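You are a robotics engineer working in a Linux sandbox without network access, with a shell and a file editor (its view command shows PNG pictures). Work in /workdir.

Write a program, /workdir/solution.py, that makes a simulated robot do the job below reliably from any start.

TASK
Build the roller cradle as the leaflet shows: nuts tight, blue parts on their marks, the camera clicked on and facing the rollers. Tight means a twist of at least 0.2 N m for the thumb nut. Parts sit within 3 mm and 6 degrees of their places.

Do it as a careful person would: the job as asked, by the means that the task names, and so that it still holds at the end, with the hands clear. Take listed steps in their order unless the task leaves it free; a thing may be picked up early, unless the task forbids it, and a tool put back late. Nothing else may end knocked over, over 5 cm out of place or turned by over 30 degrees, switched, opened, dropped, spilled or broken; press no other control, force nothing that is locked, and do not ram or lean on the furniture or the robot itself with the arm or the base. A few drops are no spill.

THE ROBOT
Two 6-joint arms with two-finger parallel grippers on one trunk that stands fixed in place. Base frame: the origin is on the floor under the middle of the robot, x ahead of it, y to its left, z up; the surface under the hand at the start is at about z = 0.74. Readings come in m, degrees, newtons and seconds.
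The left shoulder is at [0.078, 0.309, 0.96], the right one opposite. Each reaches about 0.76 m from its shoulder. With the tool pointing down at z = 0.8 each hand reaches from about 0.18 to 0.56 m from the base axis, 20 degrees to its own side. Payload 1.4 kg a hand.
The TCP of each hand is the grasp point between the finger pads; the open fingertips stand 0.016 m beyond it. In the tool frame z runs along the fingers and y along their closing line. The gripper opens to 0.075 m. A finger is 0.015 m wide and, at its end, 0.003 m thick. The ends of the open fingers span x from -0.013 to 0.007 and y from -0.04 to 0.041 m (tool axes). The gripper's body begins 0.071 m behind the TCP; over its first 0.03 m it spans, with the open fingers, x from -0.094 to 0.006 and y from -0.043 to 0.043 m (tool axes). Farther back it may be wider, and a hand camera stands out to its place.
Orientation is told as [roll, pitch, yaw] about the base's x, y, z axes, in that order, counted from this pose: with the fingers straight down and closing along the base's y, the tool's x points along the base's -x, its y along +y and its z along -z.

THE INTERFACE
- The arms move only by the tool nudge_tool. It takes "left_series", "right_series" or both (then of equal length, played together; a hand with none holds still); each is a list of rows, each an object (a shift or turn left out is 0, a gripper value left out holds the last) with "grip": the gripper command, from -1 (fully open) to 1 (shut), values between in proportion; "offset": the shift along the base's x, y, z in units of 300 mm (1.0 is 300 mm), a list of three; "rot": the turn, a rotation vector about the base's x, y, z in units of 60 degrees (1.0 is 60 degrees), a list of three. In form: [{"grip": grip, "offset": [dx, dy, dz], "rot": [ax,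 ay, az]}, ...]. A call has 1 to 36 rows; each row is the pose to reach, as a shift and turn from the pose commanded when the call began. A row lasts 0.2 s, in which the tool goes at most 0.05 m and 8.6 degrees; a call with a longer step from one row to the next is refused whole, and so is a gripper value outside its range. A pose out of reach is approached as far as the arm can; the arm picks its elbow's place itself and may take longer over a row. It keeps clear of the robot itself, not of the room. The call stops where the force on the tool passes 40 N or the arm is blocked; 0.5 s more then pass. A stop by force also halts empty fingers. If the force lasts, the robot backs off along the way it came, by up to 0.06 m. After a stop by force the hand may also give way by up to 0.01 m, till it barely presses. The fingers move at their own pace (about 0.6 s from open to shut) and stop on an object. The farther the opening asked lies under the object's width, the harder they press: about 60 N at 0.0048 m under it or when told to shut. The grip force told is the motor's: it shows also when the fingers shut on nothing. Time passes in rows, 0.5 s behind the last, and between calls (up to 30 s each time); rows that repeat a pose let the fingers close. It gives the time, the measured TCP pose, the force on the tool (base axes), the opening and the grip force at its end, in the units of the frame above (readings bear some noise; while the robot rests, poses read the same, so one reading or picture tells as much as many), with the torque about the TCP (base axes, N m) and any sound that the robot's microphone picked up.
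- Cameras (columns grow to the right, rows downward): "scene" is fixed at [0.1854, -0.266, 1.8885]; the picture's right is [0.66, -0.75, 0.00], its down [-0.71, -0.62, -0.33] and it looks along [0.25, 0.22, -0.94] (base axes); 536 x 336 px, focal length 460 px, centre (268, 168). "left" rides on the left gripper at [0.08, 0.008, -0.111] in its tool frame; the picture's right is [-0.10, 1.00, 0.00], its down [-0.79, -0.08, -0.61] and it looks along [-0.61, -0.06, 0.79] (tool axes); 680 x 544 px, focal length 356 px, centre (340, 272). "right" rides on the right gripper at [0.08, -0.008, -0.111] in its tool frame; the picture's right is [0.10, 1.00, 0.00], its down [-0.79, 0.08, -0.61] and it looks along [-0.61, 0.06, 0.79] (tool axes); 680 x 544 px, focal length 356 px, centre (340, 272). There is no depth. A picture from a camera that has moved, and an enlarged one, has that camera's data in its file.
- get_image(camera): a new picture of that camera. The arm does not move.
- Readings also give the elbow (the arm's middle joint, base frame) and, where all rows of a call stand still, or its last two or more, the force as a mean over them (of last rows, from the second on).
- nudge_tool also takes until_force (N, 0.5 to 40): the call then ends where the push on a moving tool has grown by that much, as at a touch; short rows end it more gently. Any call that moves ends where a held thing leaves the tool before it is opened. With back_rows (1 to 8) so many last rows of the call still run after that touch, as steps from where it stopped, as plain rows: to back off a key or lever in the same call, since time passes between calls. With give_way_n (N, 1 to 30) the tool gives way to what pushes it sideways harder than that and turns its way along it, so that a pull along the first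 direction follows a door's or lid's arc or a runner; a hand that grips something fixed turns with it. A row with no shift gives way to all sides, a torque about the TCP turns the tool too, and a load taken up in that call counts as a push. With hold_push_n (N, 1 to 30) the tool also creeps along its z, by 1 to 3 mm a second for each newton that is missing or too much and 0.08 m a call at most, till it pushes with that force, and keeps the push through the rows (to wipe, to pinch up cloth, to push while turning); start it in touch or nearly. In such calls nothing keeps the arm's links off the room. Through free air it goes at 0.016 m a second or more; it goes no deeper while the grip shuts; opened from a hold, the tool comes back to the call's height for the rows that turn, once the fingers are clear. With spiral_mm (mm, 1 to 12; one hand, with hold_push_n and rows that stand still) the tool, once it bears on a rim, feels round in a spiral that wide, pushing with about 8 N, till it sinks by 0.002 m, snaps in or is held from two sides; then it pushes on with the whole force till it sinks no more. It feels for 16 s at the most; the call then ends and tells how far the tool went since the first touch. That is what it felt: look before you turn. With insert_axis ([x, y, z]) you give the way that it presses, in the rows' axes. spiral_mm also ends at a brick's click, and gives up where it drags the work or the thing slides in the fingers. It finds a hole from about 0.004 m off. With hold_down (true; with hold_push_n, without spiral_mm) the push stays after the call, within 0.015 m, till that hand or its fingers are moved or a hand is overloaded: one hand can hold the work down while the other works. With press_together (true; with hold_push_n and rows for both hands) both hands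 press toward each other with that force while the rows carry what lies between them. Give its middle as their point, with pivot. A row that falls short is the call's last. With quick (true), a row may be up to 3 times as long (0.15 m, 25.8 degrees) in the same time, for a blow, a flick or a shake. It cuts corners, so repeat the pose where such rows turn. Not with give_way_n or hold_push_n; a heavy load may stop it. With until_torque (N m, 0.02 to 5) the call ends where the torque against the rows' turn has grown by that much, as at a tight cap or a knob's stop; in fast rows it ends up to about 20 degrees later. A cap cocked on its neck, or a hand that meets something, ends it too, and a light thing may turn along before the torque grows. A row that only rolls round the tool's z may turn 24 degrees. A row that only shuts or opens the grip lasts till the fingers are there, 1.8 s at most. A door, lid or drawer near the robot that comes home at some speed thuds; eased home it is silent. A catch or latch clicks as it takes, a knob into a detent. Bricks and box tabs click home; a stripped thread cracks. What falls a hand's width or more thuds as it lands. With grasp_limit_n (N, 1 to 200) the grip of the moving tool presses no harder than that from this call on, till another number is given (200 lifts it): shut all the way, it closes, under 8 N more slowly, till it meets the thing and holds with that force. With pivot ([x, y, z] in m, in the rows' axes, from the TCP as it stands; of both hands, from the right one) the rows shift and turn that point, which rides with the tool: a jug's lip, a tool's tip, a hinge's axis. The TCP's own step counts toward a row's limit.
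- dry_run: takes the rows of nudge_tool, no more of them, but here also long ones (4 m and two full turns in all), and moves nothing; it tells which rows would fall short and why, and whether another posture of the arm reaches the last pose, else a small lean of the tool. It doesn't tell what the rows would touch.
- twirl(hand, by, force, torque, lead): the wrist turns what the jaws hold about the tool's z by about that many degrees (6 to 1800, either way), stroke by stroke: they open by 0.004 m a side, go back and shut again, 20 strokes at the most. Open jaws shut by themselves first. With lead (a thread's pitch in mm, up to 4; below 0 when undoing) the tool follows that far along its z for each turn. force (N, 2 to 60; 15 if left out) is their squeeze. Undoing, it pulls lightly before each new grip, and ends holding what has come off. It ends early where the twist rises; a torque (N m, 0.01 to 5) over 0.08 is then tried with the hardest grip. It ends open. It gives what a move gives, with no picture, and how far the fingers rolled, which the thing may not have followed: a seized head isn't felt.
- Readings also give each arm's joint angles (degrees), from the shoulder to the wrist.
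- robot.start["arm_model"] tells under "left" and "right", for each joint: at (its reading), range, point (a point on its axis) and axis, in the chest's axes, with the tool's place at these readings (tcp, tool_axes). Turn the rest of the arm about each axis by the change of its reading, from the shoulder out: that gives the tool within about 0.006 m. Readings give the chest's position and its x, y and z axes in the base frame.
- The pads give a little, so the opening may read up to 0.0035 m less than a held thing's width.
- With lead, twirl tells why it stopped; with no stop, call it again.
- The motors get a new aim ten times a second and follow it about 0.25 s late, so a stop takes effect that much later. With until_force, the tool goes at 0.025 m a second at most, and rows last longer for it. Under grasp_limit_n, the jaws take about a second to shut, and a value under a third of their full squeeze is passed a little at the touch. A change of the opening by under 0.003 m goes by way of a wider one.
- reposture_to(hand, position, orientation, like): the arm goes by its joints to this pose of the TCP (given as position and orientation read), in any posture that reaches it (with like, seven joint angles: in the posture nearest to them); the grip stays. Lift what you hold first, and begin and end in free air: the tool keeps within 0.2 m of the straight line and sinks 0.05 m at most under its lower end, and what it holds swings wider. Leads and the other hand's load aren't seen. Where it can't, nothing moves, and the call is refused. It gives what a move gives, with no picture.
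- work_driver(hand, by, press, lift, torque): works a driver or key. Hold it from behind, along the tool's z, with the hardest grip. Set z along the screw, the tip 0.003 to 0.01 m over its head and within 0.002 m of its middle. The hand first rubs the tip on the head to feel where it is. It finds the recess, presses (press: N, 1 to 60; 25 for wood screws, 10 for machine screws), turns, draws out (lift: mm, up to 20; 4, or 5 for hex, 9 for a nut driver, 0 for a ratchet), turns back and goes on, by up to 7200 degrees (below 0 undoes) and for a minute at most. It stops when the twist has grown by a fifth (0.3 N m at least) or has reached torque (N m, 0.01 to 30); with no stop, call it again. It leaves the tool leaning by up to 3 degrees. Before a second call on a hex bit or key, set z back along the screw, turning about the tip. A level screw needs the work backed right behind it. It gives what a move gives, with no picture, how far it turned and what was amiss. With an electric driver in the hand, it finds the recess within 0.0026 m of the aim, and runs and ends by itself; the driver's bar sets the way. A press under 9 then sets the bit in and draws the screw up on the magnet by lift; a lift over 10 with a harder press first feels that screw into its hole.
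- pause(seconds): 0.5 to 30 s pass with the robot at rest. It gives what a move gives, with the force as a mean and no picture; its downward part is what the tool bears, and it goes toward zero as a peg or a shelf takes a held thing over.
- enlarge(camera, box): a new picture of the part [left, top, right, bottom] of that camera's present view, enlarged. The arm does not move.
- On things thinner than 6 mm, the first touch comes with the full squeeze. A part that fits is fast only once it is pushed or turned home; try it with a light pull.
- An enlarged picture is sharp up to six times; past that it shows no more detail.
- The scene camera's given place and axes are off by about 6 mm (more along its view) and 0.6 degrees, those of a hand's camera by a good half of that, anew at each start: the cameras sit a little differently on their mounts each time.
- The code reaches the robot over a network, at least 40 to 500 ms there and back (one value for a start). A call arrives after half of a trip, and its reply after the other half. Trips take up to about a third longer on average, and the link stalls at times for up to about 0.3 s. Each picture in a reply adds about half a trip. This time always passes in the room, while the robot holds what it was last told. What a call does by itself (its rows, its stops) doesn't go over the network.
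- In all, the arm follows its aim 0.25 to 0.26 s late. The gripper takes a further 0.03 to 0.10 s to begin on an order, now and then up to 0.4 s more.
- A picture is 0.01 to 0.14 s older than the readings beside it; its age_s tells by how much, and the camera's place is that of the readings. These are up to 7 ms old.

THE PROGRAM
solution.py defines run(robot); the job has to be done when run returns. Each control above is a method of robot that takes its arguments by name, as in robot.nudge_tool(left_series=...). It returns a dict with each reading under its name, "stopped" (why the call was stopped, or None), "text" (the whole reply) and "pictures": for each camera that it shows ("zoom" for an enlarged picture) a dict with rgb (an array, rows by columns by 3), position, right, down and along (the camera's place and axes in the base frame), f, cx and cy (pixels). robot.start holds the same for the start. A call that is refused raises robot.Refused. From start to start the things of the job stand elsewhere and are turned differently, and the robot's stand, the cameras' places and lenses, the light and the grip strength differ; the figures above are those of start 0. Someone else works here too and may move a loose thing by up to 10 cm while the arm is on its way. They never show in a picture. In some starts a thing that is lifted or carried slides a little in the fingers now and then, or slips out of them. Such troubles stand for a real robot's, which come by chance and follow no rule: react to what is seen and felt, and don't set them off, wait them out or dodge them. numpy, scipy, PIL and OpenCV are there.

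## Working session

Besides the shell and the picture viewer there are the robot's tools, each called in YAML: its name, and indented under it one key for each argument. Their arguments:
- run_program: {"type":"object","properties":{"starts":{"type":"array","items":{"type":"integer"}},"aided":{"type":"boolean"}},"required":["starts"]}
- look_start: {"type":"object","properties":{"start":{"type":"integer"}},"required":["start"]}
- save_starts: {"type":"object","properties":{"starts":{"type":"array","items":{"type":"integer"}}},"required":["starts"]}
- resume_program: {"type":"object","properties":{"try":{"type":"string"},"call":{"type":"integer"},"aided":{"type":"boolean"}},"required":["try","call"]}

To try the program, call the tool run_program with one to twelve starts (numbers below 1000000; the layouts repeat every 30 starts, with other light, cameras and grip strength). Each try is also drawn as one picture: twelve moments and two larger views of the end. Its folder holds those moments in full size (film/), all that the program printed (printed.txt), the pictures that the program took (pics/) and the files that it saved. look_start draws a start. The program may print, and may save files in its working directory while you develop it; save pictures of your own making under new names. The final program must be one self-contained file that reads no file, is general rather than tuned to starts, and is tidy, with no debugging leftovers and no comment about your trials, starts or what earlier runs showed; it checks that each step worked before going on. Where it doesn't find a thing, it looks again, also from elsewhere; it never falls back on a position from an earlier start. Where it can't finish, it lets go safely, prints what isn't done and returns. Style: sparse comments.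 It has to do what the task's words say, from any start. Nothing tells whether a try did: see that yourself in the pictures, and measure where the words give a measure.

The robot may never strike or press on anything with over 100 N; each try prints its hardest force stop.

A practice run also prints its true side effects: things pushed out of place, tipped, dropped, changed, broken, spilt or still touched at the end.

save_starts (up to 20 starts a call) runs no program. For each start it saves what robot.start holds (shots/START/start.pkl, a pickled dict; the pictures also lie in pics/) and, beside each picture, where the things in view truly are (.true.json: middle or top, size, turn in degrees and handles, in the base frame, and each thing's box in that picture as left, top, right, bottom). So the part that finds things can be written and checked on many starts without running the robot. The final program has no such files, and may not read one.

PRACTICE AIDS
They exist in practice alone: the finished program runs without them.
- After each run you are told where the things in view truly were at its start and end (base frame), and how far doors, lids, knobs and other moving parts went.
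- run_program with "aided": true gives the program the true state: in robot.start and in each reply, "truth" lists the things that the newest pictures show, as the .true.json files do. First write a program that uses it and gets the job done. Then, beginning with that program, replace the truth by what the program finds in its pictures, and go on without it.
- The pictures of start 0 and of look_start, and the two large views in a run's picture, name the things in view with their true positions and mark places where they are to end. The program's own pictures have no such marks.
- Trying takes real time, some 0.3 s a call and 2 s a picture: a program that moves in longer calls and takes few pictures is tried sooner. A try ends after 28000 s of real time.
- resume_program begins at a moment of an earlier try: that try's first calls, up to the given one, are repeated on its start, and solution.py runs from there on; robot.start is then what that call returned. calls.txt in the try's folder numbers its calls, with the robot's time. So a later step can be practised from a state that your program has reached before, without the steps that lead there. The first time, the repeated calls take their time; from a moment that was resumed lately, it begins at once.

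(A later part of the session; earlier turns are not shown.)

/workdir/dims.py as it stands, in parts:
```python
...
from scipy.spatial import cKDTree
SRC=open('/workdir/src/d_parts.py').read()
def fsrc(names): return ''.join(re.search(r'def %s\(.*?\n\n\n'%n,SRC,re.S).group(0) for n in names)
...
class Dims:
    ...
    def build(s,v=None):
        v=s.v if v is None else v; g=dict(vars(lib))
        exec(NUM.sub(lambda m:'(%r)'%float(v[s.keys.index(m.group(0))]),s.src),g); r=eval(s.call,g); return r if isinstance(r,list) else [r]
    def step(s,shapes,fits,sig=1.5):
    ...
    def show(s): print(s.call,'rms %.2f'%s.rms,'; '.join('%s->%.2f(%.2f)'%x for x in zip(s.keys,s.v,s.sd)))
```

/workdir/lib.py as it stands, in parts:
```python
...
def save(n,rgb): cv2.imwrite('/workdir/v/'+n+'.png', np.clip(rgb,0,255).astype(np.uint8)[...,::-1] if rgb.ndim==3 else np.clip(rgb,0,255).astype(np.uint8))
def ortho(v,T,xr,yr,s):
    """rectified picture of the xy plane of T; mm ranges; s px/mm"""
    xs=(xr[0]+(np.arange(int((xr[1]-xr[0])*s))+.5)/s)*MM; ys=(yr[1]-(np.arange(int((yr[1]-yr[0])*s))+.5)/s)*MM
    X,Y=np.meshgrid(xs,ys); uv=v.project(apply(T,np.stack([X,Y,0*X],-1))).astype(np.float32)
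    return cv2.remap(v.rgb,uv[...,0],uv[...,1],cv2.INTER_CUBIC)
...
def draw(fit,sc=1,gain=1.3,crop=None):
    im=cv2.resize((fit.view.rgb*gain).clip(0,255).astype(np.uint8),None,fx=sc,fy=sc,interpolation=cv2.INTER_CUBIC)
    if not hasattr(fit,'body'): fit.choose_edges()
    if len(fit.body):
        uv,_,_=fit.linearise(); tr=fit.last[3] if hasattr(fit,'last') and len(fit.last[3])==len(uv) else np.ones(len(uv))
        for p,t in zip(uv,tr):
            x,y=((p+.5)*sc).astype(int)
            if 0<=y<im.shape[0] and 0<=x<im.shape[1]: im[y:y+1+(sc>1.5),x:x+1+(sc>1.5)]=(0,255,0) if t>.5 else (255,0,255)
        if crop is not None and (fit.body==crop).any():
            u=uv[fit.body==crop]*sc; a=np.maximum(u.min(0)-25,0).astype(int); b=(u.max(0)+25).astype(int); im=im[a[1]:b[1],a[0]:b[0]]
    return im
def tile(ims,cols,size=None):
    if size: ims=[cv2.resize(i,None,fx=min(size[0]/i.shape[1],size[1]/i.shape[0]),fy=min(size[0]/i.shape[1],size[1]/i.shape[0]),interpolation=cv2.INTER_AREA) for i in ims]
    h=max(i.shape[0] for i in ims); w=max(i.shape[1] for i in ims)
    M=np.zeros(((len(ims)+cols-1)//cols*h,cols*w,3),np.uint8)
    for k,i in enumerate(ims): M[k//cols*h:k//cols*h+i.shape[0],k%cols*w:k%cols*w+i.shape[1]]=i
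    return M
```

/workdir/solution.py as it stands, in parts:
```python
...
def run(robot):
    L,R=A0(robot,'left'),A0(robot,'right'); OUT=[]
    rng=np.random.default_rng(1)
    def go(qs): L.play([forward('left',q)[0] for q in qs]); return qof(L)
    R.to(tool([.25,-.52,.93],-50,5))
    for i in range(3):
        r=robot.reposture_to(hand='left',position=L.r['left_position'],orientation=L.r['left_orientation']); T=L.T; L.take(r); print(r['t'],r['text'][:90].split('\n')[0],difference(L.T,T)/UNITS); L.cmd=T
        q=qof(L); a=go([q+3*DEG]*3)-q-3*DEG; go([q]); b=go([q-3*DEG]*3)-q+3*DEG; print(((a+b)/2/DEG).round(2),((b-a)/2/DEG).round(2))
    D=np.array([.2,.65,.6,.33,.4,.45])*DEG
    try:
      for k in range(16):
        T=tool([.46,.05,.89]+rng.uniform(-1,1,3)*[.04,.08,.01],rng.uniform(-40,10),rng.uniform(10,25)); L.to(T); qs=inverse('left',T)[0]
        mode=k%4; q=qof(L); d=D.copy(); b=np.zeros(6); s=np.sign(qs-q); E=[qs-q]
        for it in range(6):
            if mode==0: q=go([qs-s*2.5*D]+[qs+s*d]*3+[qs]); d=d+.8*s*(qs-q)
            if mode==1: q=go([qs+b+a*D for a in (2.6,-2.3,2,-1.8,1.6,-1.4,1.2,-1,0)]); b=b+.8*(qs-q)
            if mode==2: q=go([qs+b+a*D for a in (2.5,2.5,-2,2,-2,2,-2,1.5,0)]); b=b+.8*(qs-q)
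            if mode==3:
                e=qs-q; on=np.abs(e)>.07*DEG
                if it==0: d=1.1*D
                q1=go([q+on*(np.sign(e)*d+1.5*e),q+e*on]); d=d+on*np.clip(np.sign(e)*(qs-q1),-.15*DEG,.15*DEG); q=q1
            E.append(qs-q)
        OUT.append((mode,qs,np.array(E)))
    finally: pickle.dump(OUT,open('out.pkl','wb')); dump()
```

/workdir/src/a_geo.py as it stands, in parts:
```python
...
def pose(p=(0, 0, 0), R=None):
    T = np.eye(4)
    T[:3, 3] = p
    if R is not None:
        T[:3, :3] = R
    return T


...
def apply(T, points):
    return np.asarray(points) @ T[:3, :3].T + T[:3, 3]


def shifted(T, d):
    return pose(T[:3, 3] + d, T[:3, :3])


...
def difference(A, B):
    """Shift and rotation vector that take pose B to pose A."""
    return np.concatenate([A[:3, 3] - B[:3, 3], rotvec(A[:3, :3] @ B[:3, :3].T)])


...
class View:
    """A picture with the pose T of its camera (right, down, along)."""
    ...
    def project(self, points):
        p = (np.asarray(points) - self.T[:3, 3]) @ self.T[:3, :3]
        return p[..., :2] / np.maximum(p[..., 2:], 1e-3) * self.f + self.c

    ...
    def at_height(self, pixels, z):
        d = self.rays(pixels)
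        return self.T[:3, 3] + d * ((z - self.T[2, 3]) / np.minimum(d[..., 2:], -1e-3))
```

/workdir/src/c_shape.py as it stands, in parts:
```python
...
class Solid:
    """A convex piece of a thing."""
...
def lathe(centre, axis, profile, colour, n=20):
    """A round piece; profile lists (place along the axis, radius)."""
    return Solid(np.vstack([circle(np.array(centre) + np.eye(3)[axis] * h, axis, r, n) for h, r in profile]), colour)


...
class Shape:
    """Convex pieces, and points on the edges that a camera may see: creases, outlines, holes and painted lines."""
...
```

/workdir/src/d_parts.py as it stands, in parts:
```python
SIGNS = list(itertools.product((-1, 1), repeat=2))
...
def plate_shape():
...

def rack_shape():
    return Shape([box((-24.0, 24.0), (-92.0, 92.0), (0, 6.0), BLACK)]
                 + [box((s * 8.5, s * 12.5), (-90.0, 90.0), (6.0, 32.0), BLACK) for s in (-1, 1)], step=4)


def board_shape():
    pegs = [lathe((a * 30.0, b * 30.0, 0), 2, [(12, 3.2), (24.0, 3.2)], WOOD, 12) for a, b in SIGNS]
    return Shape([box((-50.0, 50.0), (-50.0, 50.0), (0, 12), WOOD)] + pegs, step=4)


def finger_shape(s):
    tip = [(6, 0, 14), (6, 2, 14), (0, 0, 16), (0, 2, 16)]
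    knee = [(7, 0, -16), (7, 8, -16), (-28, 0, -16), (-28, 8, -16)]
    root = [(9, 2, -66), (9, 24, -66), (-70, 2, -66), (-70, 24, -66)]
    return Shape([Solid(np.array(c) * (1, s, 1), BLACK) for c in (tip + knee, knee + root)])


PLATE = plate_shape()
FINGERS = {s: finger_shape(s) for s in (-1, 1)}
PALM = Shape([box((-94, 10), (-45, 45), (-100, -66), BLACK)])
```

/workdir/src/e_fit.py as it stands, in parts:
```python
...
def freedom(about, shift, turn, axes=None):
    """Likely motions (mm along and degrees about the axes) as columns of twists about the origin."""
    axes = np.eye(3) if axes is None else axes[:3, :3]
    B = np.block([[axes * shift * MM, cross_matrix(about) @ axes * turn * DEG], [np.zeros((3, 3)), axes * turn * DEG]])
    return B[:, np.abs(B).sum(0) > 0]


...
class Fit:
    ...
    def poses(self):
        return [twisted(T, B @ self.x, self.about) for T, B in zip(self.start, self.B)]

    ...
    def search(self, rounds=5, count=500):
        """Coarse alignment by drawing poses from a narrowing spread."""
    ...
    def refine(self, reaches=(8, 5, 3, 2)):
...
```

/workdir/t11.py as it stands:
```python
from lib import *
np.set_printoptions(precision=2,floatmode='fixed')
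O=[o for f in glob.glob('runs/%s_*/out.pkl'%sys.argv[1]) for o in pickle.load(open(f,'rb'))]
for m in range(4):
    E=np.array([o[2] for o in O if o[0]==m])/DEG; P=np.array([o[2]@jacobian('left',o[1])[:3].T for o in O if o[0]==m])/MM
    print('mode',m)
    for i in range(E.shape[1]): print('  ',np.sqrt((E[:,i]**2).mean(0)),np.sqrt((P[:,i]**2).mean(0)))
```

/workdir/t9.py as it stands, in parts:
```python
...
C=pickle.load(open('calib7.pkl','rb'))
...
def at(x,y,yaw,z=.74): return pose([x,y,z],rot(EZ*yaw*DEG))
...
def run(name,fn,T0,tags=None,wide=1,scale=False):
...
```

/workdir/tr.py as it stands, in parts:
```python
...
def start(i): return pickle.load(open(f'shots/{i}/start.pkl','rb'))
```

run_program:
  starts: [7,4]

```text
start 7: the program crashed; ended at 3 s after 3 calls; force stops 0; side effects: none; picture: runs/008_start7/film.png
truly, at the start (base frame, m): cradle bracket middle [0.594, 0.477, 0.76], turned -87.0 degrees; cradle bracket middle [0.298, 0.145, 0.76], turned -43.0 degrees; cradle bracket middle [0.247, -0.293, 0.76], turned -178.0 degrees; cradle bracket middle [0.587, -0.301, 0.76], turned 23.0 degrees; cradle rail middle [0.335, -0.075, 0.75], turned -104.0 degrees; roller saddle middle [0.49, 0.477, 0.767], turned 99.0 degrees; roller middle [0.357, -0.459, 0.77], turned -56.0 degrees; roller middle [0.398, -0.431, 0.77], turned -56.0 degrees; roller saddle middle [0.303, 0.237, 0.767], turned -93.0 degrees; roller middle [0.439, -0.403, 0.77], turned -56.0 degrees; roller middle [0.48, -0.374, 0.77], turned -56.0 degrees; end stop middle [0.357, 0.359, 0.79], turned 145.0 degrees; camera post middle [0.592, -0.071, 0.788], turned 150.0 degrees; thumb nut middle [0.575, 0.167, 0.766], turned -111.0 degrees; thumb nut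 middle [0.607, 0.417, 0.766], turned -170.0 degrees; thumb nut middle [0.477, 0.24, 0.766], turned -173.0 degrees
truly, at the end (base frame, m): cradle bracket middle [0.594, 0.477, 0.76], turned -87.0 degrees; cradle bracket middle [0.298, 0.145, 0.76], turned -43.0 degrees; cradle bracket middle [0.247, -0.293, 0.76], turned -178.0 degrees; cradle bracket middle [0.587, -0.301, 0.76], turned 23.0 degrees; cradle rail middle [0.335, -0.075, 0.75], turned -104.0 degrees; roller saddle middle [0.49, 0.477, 0.767], turned 99.0 degrees; roller middle [0.357, -0.459, 0.77], turned -56.0 degrees; roller middle [0.398, -0.431, 0.77], turned -56.0 degrees; roller saddle middle [0.303, 0.237, 0.767], turned -93.0 degrees; roller middle [0.439, -0.403, 0.77], turned -56.0 degrees; roller middle [0.48, -0.374, 0.77], turned -56.0 degrees; end stop middle [0.357, 0.359, 0.79], turned 145.0 degrees; camera post middle [0.592, -0.071, 0.788], turned 150.0 degrees; thumb nut middle [0.575, 0.167, 0.766], turned -111.0 degrees; thumb nut middle [0.607, 0.417, 0.766], turned -170.0 degrees; thumb nut middle [0.477, 0.24, 0.766], turned -173.0 degrees
2.9 t: 2.9 [-0.1  0.   0.   0.   0.   0. ]
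Traceback (most recent call last):
  File "solution.py", line 15, in run
    q=qof(L); a=go([q+3*DEG]*3)-q-3*DEG; go([q]); b=go([q-3*DEG]*3)-q+3*DEG; print(((a+b)/2/DEG).round(2),((b-a)/2/DEG).round(2))
                ~~^^^^^^^^^^^^^
  File "solution.py", line 11, in go
    def go(qs): L.play([forward('left',q)[0] for q in qs]); return qof(L)
                ~~~~~~^^^^^^^^^^^^^^^^^^^^^^^^^^^^^^^^^^^^
  File "/workdir/exp0.py", line 17, in play
    r=s.robot.nudge_tool(**{s.side+'_series':rows},**k); s.cmd=P; s.take(r)
Refused: row 1 steps farther than a row can; nothing moved

start 4: the program crashed; ended at 4 s after 3 calls; force stops 0; side effects: none; picture: runs/008_start4/film.png
truly, at the start (base frame, m): cradle bracket middle [0.269, 0.396, 0.76], turned 140.0 degrees; cradle bracket middle [0.337, 0.131, 0.76], turned -113.0 degrees; cradle bracket middle [0.474, -0.335, 0.76], turned -96.0 degrees; cradle bracket middle [0.384, -0.269, 0.76], turned 77.0 degrees; cradle rail middle [0.27, -0.101, 0.75], turned 89.0 degrees; roller saddle middle [0.343, 0.362, 0.767], turned 0.0 degrees; roller middle [0.41, -0.496, 0.77], turned -71.0 degrees; roller middle [0.458, -0.48, 0.77], turned -71.0 degrees; roller saddle middle [0.442, 0.4, 0.767], turned 159.0 degrees; roller middle [0.505, -0.464, 0.77], turned -71.0 degrees; roller middle [0.553, -0.448, 0.77], turned -71.0 degrees; end stop middle [0.331, 0.213, 0.79], turned 162.0 degrees; camera post middle [0.351, -0.367, 0.788], turned -144.0 degrees; thumb nut middle [0.585, 0.326, 0.766], turned -96.0 degrees; thumb nut middle [0.519, 0.18, 0.766], turned -52.0 degrees; thumb nut middle [0.33, 0.022, 0.766], turned 165.0 degrees
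truly, at the end (base frame, m): cradle bracket middle [0.269, 0.396, 0.76], turned 140.0 degrees; cradle bracket middle [0.337, 0.131, 0.76], turned -113.0 degrees; cradle bracket middle [0.474, -0.335, 0.76], turned -96.0 degrees; cradle bracket middle [0.384, -0.269, 0.76], turned 77.0 degrees; cradle rail middle [0.27, -0.101, 0.75], turned 89.0 degrees; roller saddle middle [0.343, 0.362, 0.767], turned 0.0 degrees; roller middle [0.41, -0.496, 0.77], turned -71.0 degrees; roller middle [0.458, -0.48, 0.77], turned -71.0 degrees; roller saddle middle [0.442, 0.4, 0.767], turned 159.0 degrees; roller middle [0.505, -0.464, 0.77], turned -71.0 degrees; roller middle [0.553, -0.448, 0.77], turned -71.0 degrees; end stop middle [0.331, 0.213, 0.79], turned 162.0 degrees; camera post middle [0.351, -0.367, 0.788], turned -144.0 degrees; thumb nut middle [0.585, 0.326, 0.766], turned -96.0 degrees; thumb nut middle [0.519, 0.18, 0.766], turned -52.0 degrees; thumb nut middle [0.33, 0.022, 0.766], turned 165.0 degrees
3.0 t: 3.0 [0.  0.2 0.1 0.  0.  0. ]
Traceback (most recent call last):
  File "solution.py", line 15, in run
    q=qof(L); a=go([q+3*DEG]*3)-q-3*DEG; go([q]); b=go([q-3*DEG]*3)-q+3*DEG; print(((a+b)/2/DEG).round(2),((b-a)/2/DEG).round(2))
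                ~~^^^^^^^^^^^^^
  File "solution.py", line 11, in go
    def go(qs): L.play([forward('left',q)[0] for q in qs]); return qof(L)
                ~~~~~~^^^^^^^^^^^^^^^^^^^^^^^^^^^^^^^^^^^^
  File "/workdir/exp0.py", line 17, in play
    r=s.robot.nudge_tool(**{s.side+'_series':rows},**k); s.cmd=P; s.take(r)
Refused: row 1 steps farther than a row can; nothing moved
```

```bash
cd /workdir && python t11.py 008
```

```text
mode 0
Traceback (most recent call last):
  File "/workdir/t11.py", line 7, in <module>
    for i in range(E.shape[1]): print('  ',np.sqrt((E[:,i]**2).mean(0)),np.sqrt((P[:,i]**2).mean(0)))
                   ~~~~~~~^^^
IndexError: tuple index out of range
```

```bash
cd /workdir && sed -i 's/q=qof(L); a=go(\[q+3\*DEG\]\*3)-q-3\*DEG; go(\[q\]); b=go(\[q-3\*DEG\]\*3)-q+3\*DEG/q=qof(L); a=go([q+2*DEG]*3)-q-2*DEG; go([q]); b=go([q-2*DEG]*3)-q+2*DEG/; s/D=np.array(\[.2,.65,.6,.33,.4,.45\])\*DEG/D=np.array([.2,.65,.6,.33,.4,.45])*DEG; P=D*[1,1,-1,1,-1,1]/; s/qs+b+a\*D/qs+b+a*P/' solution.py
```

```text
(no output)
```

run_program:
  starts: [7]

```text
start 7: the program crashed; ended at 113 s after 62 calls; force stops 0; side effects: none; picture: runs/009_start7/film.png
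truly, at the start (base frame, m): cradle bracket middle [0.594, 0.477, 0.76], turned -87.0 degrees; cradle bracket middle [0.298, 0.145, 0.76], turned -43.0 degrees; cradle bracket middle [0.247, -0.293, 0.76], turned -178.0 degrees; cradle bracket middle [0.587, -0.301, 0.76], turned 23.0 degrees; cradle rail middle [0.335, -0.075, 0.75], turned -104.0 degrees; roller saddle middle [0.49, 0.477, 0.767], turned 99.0 degrees; roller middle [0.357, -0.459, 0.77], turned -56.0 degrees; roller middle [0.398, -0.431, 0.77], turned -56.0 degrees; roller saddle middle [0.303, 0.237, 0.767], turned -93.0 degrees; roller middle [0.439, -0.403, 0.77], turned -56.0 degrees; roller middle [0.48, -0.374, 0.77], turned -56.0 degrees; end stop middle [0.357, 0.359, 0.79], turned 145.0 degrees; camera post middle [0.592, -0.071, 0.788], turned 150.0 degrees; thumb nut middle [0.575, 0.167, 0.766], turned -111.0 degrees; thumb nut middle [0.607, 0.417, 0.766], turned -170.0 degrees; thumb nut middle [0.477, 0.24, 0.766], turned -173.0 degrees
truly, at the end (base frame, m): cradle bracket middle [0.594, 0.477, 0.76], turned -87.0 degrees; cradle bracket middle [0.298, 0.145, 0.76], turned -43.0 degrees; cradle bracket middle [0.247, -0.293, 0.76], turned -178.0 degrees; cradle bracket middle [0.587, -0.301, 0.76], turned 23.0 degrees; cradle rail middle [0.335, -0.075, 0.75], turned -104.0 degrees; roller saddle middle [0.49, 0.477, 0.767], turned 99.0 degrees; roller middle [0.357, -0.459, 0.77], turned -56.0 degrees; roller middle [0.398, -0.431, 0.77], turned -56.0 degrees; roller saddle middle [0.303, 0.237, 0.767], turned -93.0 degrees; roller middle [0.439, -0.403, 0.77], turned -56.0 degrees; roller middle [0.48, -0.374, 0.77], turned -56.0 degrees; end stop middle [0.357, 0.359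, 0.79], turned 145.0 degrees; camera post middle [0.592, -0.071, 0.788], turned 150.0 degrees; thumb nut middle [0.575, 0.167, 0.766], turned -111.0 degrees; thumb nut middle [0.607, 0.417, 0.766], turned -170.0 degrees; thumb nut middle [0.477, 0.24, 0.766], turned -173.0 degrees
2.9 t: 2.9 [-0.1  0.   0.   0.   0.   0. ]
[-1.67 -1.42 -1.18 -2.03 -1.33 -1.73] [ 0.19  0.56  0.5  -0.07  0.62  0.2 ]
6.9 t: 6.9 [ 0.   0.7 -0.1  0.   0.   0.1]
[-0.23  0.04 -0.04  0.04  0.04 -0.13] [0.25 0.38 0.45 0.38 0.27 0.42]
11.3 t: 11.3 [ 0.1     0.5    -0.1     0.0976 -0.0005  0.0218]
[ 0.19  0.45 -0.38  0.22  0.07  0.16] [0.44 0.58 0.49 0.42 0.19 0.67]
Traceback (most recent call last):
  File "solution.py", line 19, in run
    T=tool([.46,.05,.89]+rng.uniform(-1,1,3)*[.04,.08,.01],rng.uniform(-40,10),rng.uniform(10,25)); L.to(T); qs=inverse('left',T)[0]
                                                                                                    ~~~~^^^
  File "/workdir/exp0.py", line 29, in to
    q,m=inverse(s.side,T); assert m>0,(q/DEG,m); return s.joint(q,**k)
                                  ^^^
AssertionError: (array([-36.3453,  71.3539,  13.765 ,  84.5475,   3.5969, -18.9868]), np.float64(-0.2699744138911333))
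```

```bash
cd /workdir && python t11.py 009
```

```text
mode 0
   [0.38 0.82 0.17 0.89 0.42 0.72] [2.38 2.89 6.94]
   [0.17 0.08 0.66 0.40 0.17 0.13] [1.98 1.22 3.69]
   [0.10 0.12 0.37 0.16 0.03 0.14] [1.65 0.12 2.58]
   [0.04 0.05 0.34 0.53 0.03 0.06] [1.12 0.41 1.26]
   [0.12 0.07 0.50 0.24 0.03 0.12] [2.31 1.14 1.91]
   [0.07 0.12 0.44 0.11 0.18 0.10] [1.33 0.81 1.16]
   [0.08 0.07 0.11 0.31 0.03 0.12] [0.68 0.85 0.31]
mode 1
   [0.24 1.32 1.41 0.77 0.37 0.40] [0.99 2.66 4.32]
   [0.07 0.41 0.10 0.14 0.06 0.15] [0.13 0.86 3.25]
   [0.04 0.12 0.52 0.47 0.13 0.09] [0.91 0.43 2.63]
   [0.04 0.11 0.16 0.28 0.08 0.08] [0.43 0.56 1.45]
   [0.14 0.10 0.27 0.23 0.15 0.09] [0.51 0.63 0.66]
   [0.12 0.14 0.18 0.09 0.26 0.04] [0.26 0.96 0.27]
   [0.10 0.07 0.15 0.15 0.16 0.00] [0.36 0.89 1.13]
mode 2
   [0.19 1.16 1.17 0.31 0.33 0.59] [1.89 2.02 4.06]
   [0.10 0.15 0.10 0.20 0.21 0.16] [1.05 1.05 1.54]
   [0.05 0.33 1.01 0.73 0.09 0.09] [0.39 0.92 1.87]
   [0.13 0.24 0.40 0.38 0.11 0.21] [0.77 0.58 0.23]
   [0.08 0.15 0.58 0.23 0.10 0.23] [0.69 1.41 1.91]
   [0.10 0.09 0.41 0.23 0.11 0.02] [1.36 1.26 1.99]
   [0.07 0.06 0.36 0.32 0.07 0.15] [0.70 0.74 1.74]
mode 3
   [0.38 0.38 0.35 0.45 0.45 0.27] [2.65 3.51 4.66]
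   [0.17 0.02 0.22 0.16 0.17 0.08] [0.52 0.95 0.86]
   [0.06 0.03 0.01 0.01 0.18 0.01] [0.06 0.05 0.26]
   [0.02 0.00 0.04 0.05 0.14 0.03] [0.09 0.44 0.15]
   [0.01 0.04 0.34 0.13 0.02 0.03] [0.67 0.33 1.17]
   [0.02 0.04 0.16 0.15 0.03 0.02] [1.19 0.64 1.14]
   [0.09 0.01 0.06 0.14 0.01 0.09] [1.11 0.16 0.24]
```

```bash
cd /workdir && python - <<'E'
from lib import *
L=[l for l in pickle.load(open('runs/009_start7/log.pkl','rb')) if l[1]=='left']
for l in L[:4]: print(l[4]['stopped'],[x for x in l[4]['text'].split('\n') if not x.startswith(('right','chest'))], (l[2][:3,3]))
print(sum(1 for l in L if len(l[4]['text'].split('\n'))!=19), set(x[:60] for l in L for x in l[4]['text'].split('\n') if not x.startswith(('right_','left_','chest','t:'))))
O=pickle.load(open('runs/009_start7/out.pkl','rb'))
for o in O:
    if o[0]==3: print(o[1]/DEG); print((o[2]/DEG).round(2))
E
head -5 runs/009_start7/calls.txt | cut -c1-300
```

```text
None ['t: 3.8', 'left_position: [0.2982, 0.2546, 1.0316]', 'left_orientation: [-0.3, 0.5, -0.4]', 'left_force: [1.6, -1.3, 2.2]', 'left_ft_torque: [0.0, 0.01, 0.02]', 'left_finger_gap: 0.075', 'left_gripper_force: 0.1', 'left_joint angles: [8.9, 4.5, 0.0, 88.3, 87.7, 89.6, 8.5]', 'left_elbow: [0.1001, 0.294, 1.2231]', 'left hand out of reach, approached as far as the arm can: row 1 (row 1: joint 4 at its end (1 is at the shoulder); short by 0.018 m and 5.0 degrees)', "left joints allow a turn about the tool's z of: [120.0, -100.0]"] [0.2887 0.271  1.0203]
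None ['t: 4.7', 'left_position: [0.3069, 0.2427, 1.0381]', 'left_orientation: [-2.1, -2.8, -0.7]', 'left_force: [0.2, 0.0, -1.8]', 'left_ft_torque: [0.05, 0.03, -0.03]', 'left_finger_gap: 0.075', 'left_gripper_force: 0.2', 'left_joint angles: [10.3, 3.8, 0.0, 87.0, 86.1, 88.4, 9.7]', 'left_elbow: [0.0972, 0.2931, 1.2231]', "left joints allow a turn about the tool's z of: [130.0, -110.0]"] [0.2993 0.2537 1.0328]
None ['t: 6.0', 'left_position: [0.3153, 0.2242, 1.0539]', 'left_orientation: [-5.1, -8.6, -0.3]', 'left_force: [0.1, 0.3, -1.4]', 'left_mean force: [0.43, 0.43, -1.05]', 'left_ft_torque: [0.05, 0.04, -0.03]', 'left_finger_gap: 0.075', 'left_gripper_force: 0.1', 'left_joint angles: [12.6, 1.5, 0.0, 85.3, 83.6, 86.8, 12.1]', 'left_elbow: [0.086, 0.2941, 1.2239]', "left joints allow a turn about the tool's z of: [140.0, -110.0]"] [0.3082 0.2358 1.0476]
None ['t: 8.2', 'left_position: [0.3092, 0.2395, 1.0406]', 'left_orientation: [-2.2, -4.3, -0.2]', 'left_force: [0.6, -0.8, 1.7]', 'left_mean force: [0.47, -1.07, 1.56]', 'left_ft_torque: [-0.03, -0.03, 0.05]', 'left_finger_gap: 0.075', 'left_gripper_force: 0.1', 'left_joint angles: [10.9, 3.2, 0.0, 86.8, 85.3, 88.6, 10.6]', 'left_elbow: [0.094, 0.2929, 1.2241]', "left joints allow a turn about the tool's z of: [130.0, -110.0]"] [0.3074 0.2432 1.0374]
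58 {"left joints allow a turn about the tool's z of: [130.0, -110", "left joints allow a turn about the tool's z of: [120.0, -100", "left joints allow a turn about the tool's z of: [160.0, -70.", "left joints allow a turn about the tool's z of: [120.0, -120", 'left hand out of reach, approached as far as the arm can: ro', "left joints allow a turn about the tool's z of: [140.0, -100", "left joints allow a turn about the tool's z of: [160.0, -80.", "left joints allow a turn about the tool's z of: [130.0, -100", "left joints allow a turn about the tool's z of: [150.0, -90.", "left joints allow a turn about the tool's z of: [140.0, -110"}
[-37.8628  54.8092  44.4574  66.9303   1.9291  -7.8021]
[[-0.38  0.38  0.35 -0.45 -0.45  0.27]
 [-0.17  0.02 -0.22  0.16  0.17 -0.08]
 [ 0.06 -0.03  0.01 -0.01 -0.18 -0.01]
 [ 0.02  0.   -0.04 -0.05 -0.14 -0.03]
 [ 0.01  0.04 -0.34  0.13  0.02 -0.03]
 [ 0.02 -0.04 -0.16 -0.15  0.03 -0.02]
 [-0.09 -0.01  0.06  0.14  0.01 -0.09]]
1 2.0 s nudge_tool
2 2.9 s reposture_to
3 3.8 s nudge_tool
4 4.7 s nudge_tool
5 6.0 s nudge_tool
```

```bash
cd /workdir
python - <<'E'
s=open('src/d_parts.py').read()
a=s.index('def rack_shape')
s=s[:a]+'''def rack_shape():
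    return Shape([box((-30.0, 30.0), (-95.0, 95.0), (0, 6.0), BLACK)]
                 + [box((s * 8.5, s * 12.5), (-92.0, 92.0), (6.0, 35.3), BLACK) for s in (-1, 1)], step=4)


def board_shape():
    pegs = [lathe((a * 30.0, b * 30.0, 0), 2, [(12, 3.2), (24.0, 3.2)], WOOD, 12) for a, b in SIGNS]
    return Shape([box((-50.0, 50.0), (-50.0, 50.0), (0, 12), WOOD)] + pegs, step=4)


def finger_shape(s):
    def section(z, back, front, inner, outer):
        return [(x, s * y, z) for x in (back, front) for y in (inner, outer)]

    tip, knee = section(15.5, -4.5, 5.0, 0.01, 2.3), section(-10.0, -29.0, 6.0, 0.01, 6.8)
    shin, root = section(-36, -55.0, 6.1, 2.0, 17.0), section(-53, -95, 6, 2, 25) + section(-70, -95, 6, 2, 25)
    return Shape([Solid(tip + knee, BLACK, soft=True), Solid(knee + shin, BLACK, soft=True),
                  Solid(shin + root, BLACK, drawn=False)], step=1.5)


PLATE = plate_shape()
FINGERS = {s: finger_shape(s) for s in (-1, 1)}
PALM = Shape([box((-96, 7), (-43, 43), (-110, -62), BLACK)])
'''
open('src/d_parts.py','w').write(s)
E
cat > t10.py <<'E'
from t9 import *
import lib
G=[]
for st in (7,37):
    L=pickle.load(open(f'runs/007_start{st}/log.pkl','rb'))
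    for h in ('left','right'):
        V=[]
        for a,l in zip(L,L[1:]):
            if l[0]=='pic' and l[5]=='finger' and l[1]==h: v=View(l[4]); v.T=MOUNT[h]; v.gap=a[4][h+'_finger_gap']; V.append(v)
        G.append((st,h,V))
for i in range(14):
    s=pickle.load(open(f'shots/{i}/start.pkl','rb'))
    for h in ('left','right'): v=View(s['pictures'][h]); v.T=MOUNT[h]; v.gap=s[h+'_finger_gap']; G.append((i,h,[v]))
d=Dims(['finger_shape'],'[finger_shape(-1),finger_shape(1)]')
for it in range(14):
    sh=d.build(); fits=[]; D=[]
    for st,h,V in G:
        fs=[Fit(v,[(sh[k],pose([0,s*v.gap/2,0])) for k,s in enumerate((-1,1))],[(freedom(v.T[:3,3],4 if it<3 or len(V)==1 else .05,.02),[0,1])]) for v in V]
        if it==0: [f.search() for f in fs]
        [f.refine((10,8,6,5) if it<8 else (8,5,4,3)) for f in fs]; dd=np.median([difference(f.poses()[0],f.start[0]) for f in fs],0)
        for v in V: v.T=shifted(v.T,-dd[:3])
        D.append((V[0].T-MOUNT[h])[:3,3]/MM)
        if len(V)>1: fits+=fs
    if it>1: d.step(sh,fits,.7)
d.show(); D=np.array(D); print(D[:4],[C[st,h]['x'][5,:3]/MM for st,h,V in G[:4]],np.median(D[4:],0),D[4:].std(0),[f.support.round(2) for f in fits])
save('a',tile([draw(f,1,2) for f in fits[:3]+fits[9:]],3))
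E
python t10.py
```

```text
[finger_shape(-1),finger_shape(1)] rms 0.89 15.5->14.92(0.10); 4.5->6.96(0.14); 5.0->5.83(0.06); 0.01->-0.18(0.02); 2.3->2.32(0.04); 10.0->11.05(0.10); 29.0->26.22(0.13); 6.0->6.88(0.07); 6.8->5.82(0.04); 55.0->54.99(0.42); 6.1->6.97(0.13); 2.0->2.81(0.08); 17.0->15.57(0.10); 1.5->1.50(0.70)
[[ 1.7337 -1.5914  3.0865]
 [-5.1924 -4.8558  3.2679]
 [-7.0255 -1.4014  5.5129]
 [ 0.9128 -0.6016 -5.4688]] [array([ 3.2273, -1.9736,  1.8465]), array([-3.6633, -5.4106,  1.0277]), array([-4.9133, -1.0809,  5.8323]), array([ 1.9288, -0.8732, -7.2696])] [-0.0264 -0.2106  0.5156] [3.0047 2.1112 3.6009] [array([0.74, 0.66]), array([0.7 , 0.51]), array([0.63, 0.41]), array([0.71, 0.68]), array([0.53, 0.68]), array([0.4 , 0.64]), array([0.68, 0.66]), array([0.68, 0.66]), array([0.46, 0.56]), array([0.59, 0.7 ]), array([0.55, 0.68]), array([0.63, 0.77])]
```

View /workdir/v/a.png

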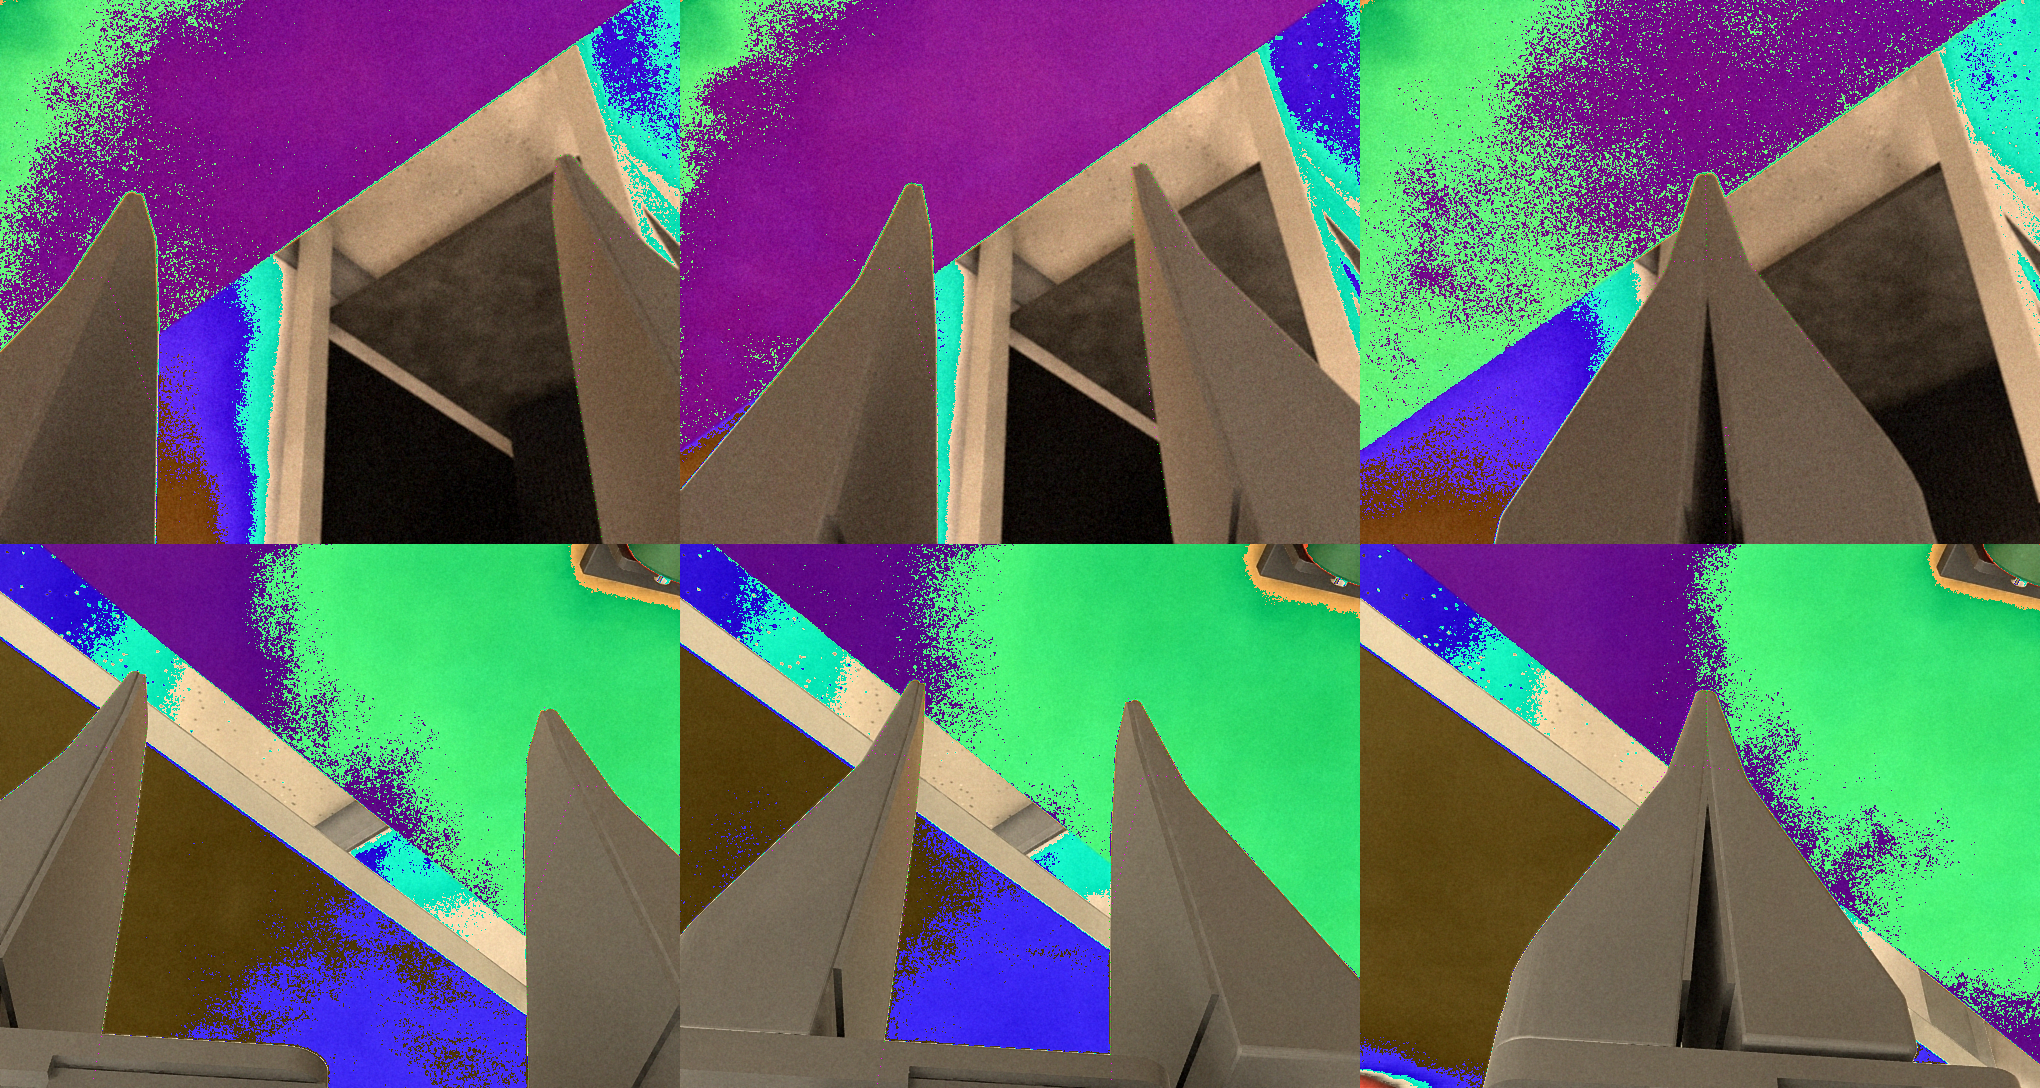

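```bash
cd /workdir && sed -i 's/fit.view.rgb\*gain/fit.view.rgb*float(gain)/' lib.py && python - <<'E'
s=open('src/d_parts.py').read()
s=s.replace('section(15.5, -4.5, 5.0, 0.01, 2.3), section(-10.0, -29.0, 6.0, 0.01, 6.8)','section(15.2, -6, 6.8, -0.1, 2.3), section(-10.7, -25.5, 7.7, -0.1, 5.8)').replace('section(-36, -55.0, 6.1, 2.0, 17.0)','section(-35.7, -54, 7.8, 2.8, 15.6)').replace('-95, 6, 2, 25','-95, 7, 3, 25')
open('src/d_parts.py','w').write(s)
E
cat >> lib.py <<'E'
def mosaic(i):
    v=View.__new__(View); v.__dict__=pickle.load(open(glob.glob(f'/workdir/runs/*_start{i}/mosaic.pkl')[0],'rb')); return v
E
cat > t10.py <<'E'
from t9 import *
from scipy.optimize import least_squares
c=np.array([.3934,-.4313])+.025*np.array([math.cos(34*DEG),math.sin(34*DEG)])
fits=run('rack',['rack_shape'],at(*c,-56),['roller'],wide=2); ims=[draw(f,1,1.5) for f in fits[1:5:3]]
v=mosaic(24); px=np.array([(1252,333),(1479,630),(1429,54),(1713,331)])
def corners(x): return apply(at(x[0],x[1],x[2])@pose(R=rot(EY*x[3]*DEG)),np.array([(0,.5,0),(0,-.5,0),(0,.5,1),(0,-.5,1)])*[0,x[4],x[5]])
r=least_squares(lambda x:(v.project(corners(x))-px).ravel(),[.7,0,0,20,.3,.3]); print(r.x,r.fun,v.at_height(np.array([1675.,572]),.74))
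print(v.at_height(np.array([(1008,318),(1105,291),(1057,381.)]),.752),v.at_height(np.array([(1038,326),(1095,309),(1066,361.),(1123,345)]),.752))
for i in (7,37,67,1,4,10,16,20,21,27):
    v=mosaic(i); print(i,v.T[:3,3],end=';'); ims.append(ortho(v,pose([0,0,.74],rot(-EZ*math.pi/2)),(-750,700),(50,1050),.45))
save('a',tile(ims,3,(652,450)))
E
python t10.py
```

```text
rack_shape() rms 0.56 30.0->29.91(0.02); 95.0->95.58(0.08); 6.0->6.96(0.04); 8.5->8.44(0.01); 12.5->12.59(0.01); 92.0->93.91(0.09); 35.3->34.52(0.05)
   pose [ 0.4142 -0.4176  0.74  ] -56.00080245761368 z off 0.8680599372427045 support 0.76 21
[ 0.7108 -0.0346 -4.2011 29.9156  0.4242  0.2982] [ 0.8845 -0.2527 -0.789   0.1449 -0.8434  0.4147  0.7381 -0.2837] [ 0.882 -0.262  0.74 ]
[[0.5187 0.2857 0.752 ]
 [0.6214 0.2838 0.752 ]
 [0.5196 0.1794 0.752 ]] [[0.5392 0.2619 0.752 ]
 [0.5998 0.2621 0.752 ]
 [0.5399 0.2023 0.752 ]
 [0.5986 0.2005 0.752 ]]
7 [0.1035 0.2459 1.8464];37 [-0.1041  0.0845  2.1752];67 [0.0498 0.2923 2.1962];1 [ 0.2065 -1.1326  1.8231];4 [ 0.23   -0.2904  1.8339];10 [-0.4625  0.8249  2.1553];16 [-0.1544  1.1229  2.1255];20 [0.2527 0.0897 1.8578];21 [0.0682 0.2953 2.2229];27 [ 0.2274 -0.1299  1.8906];
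```

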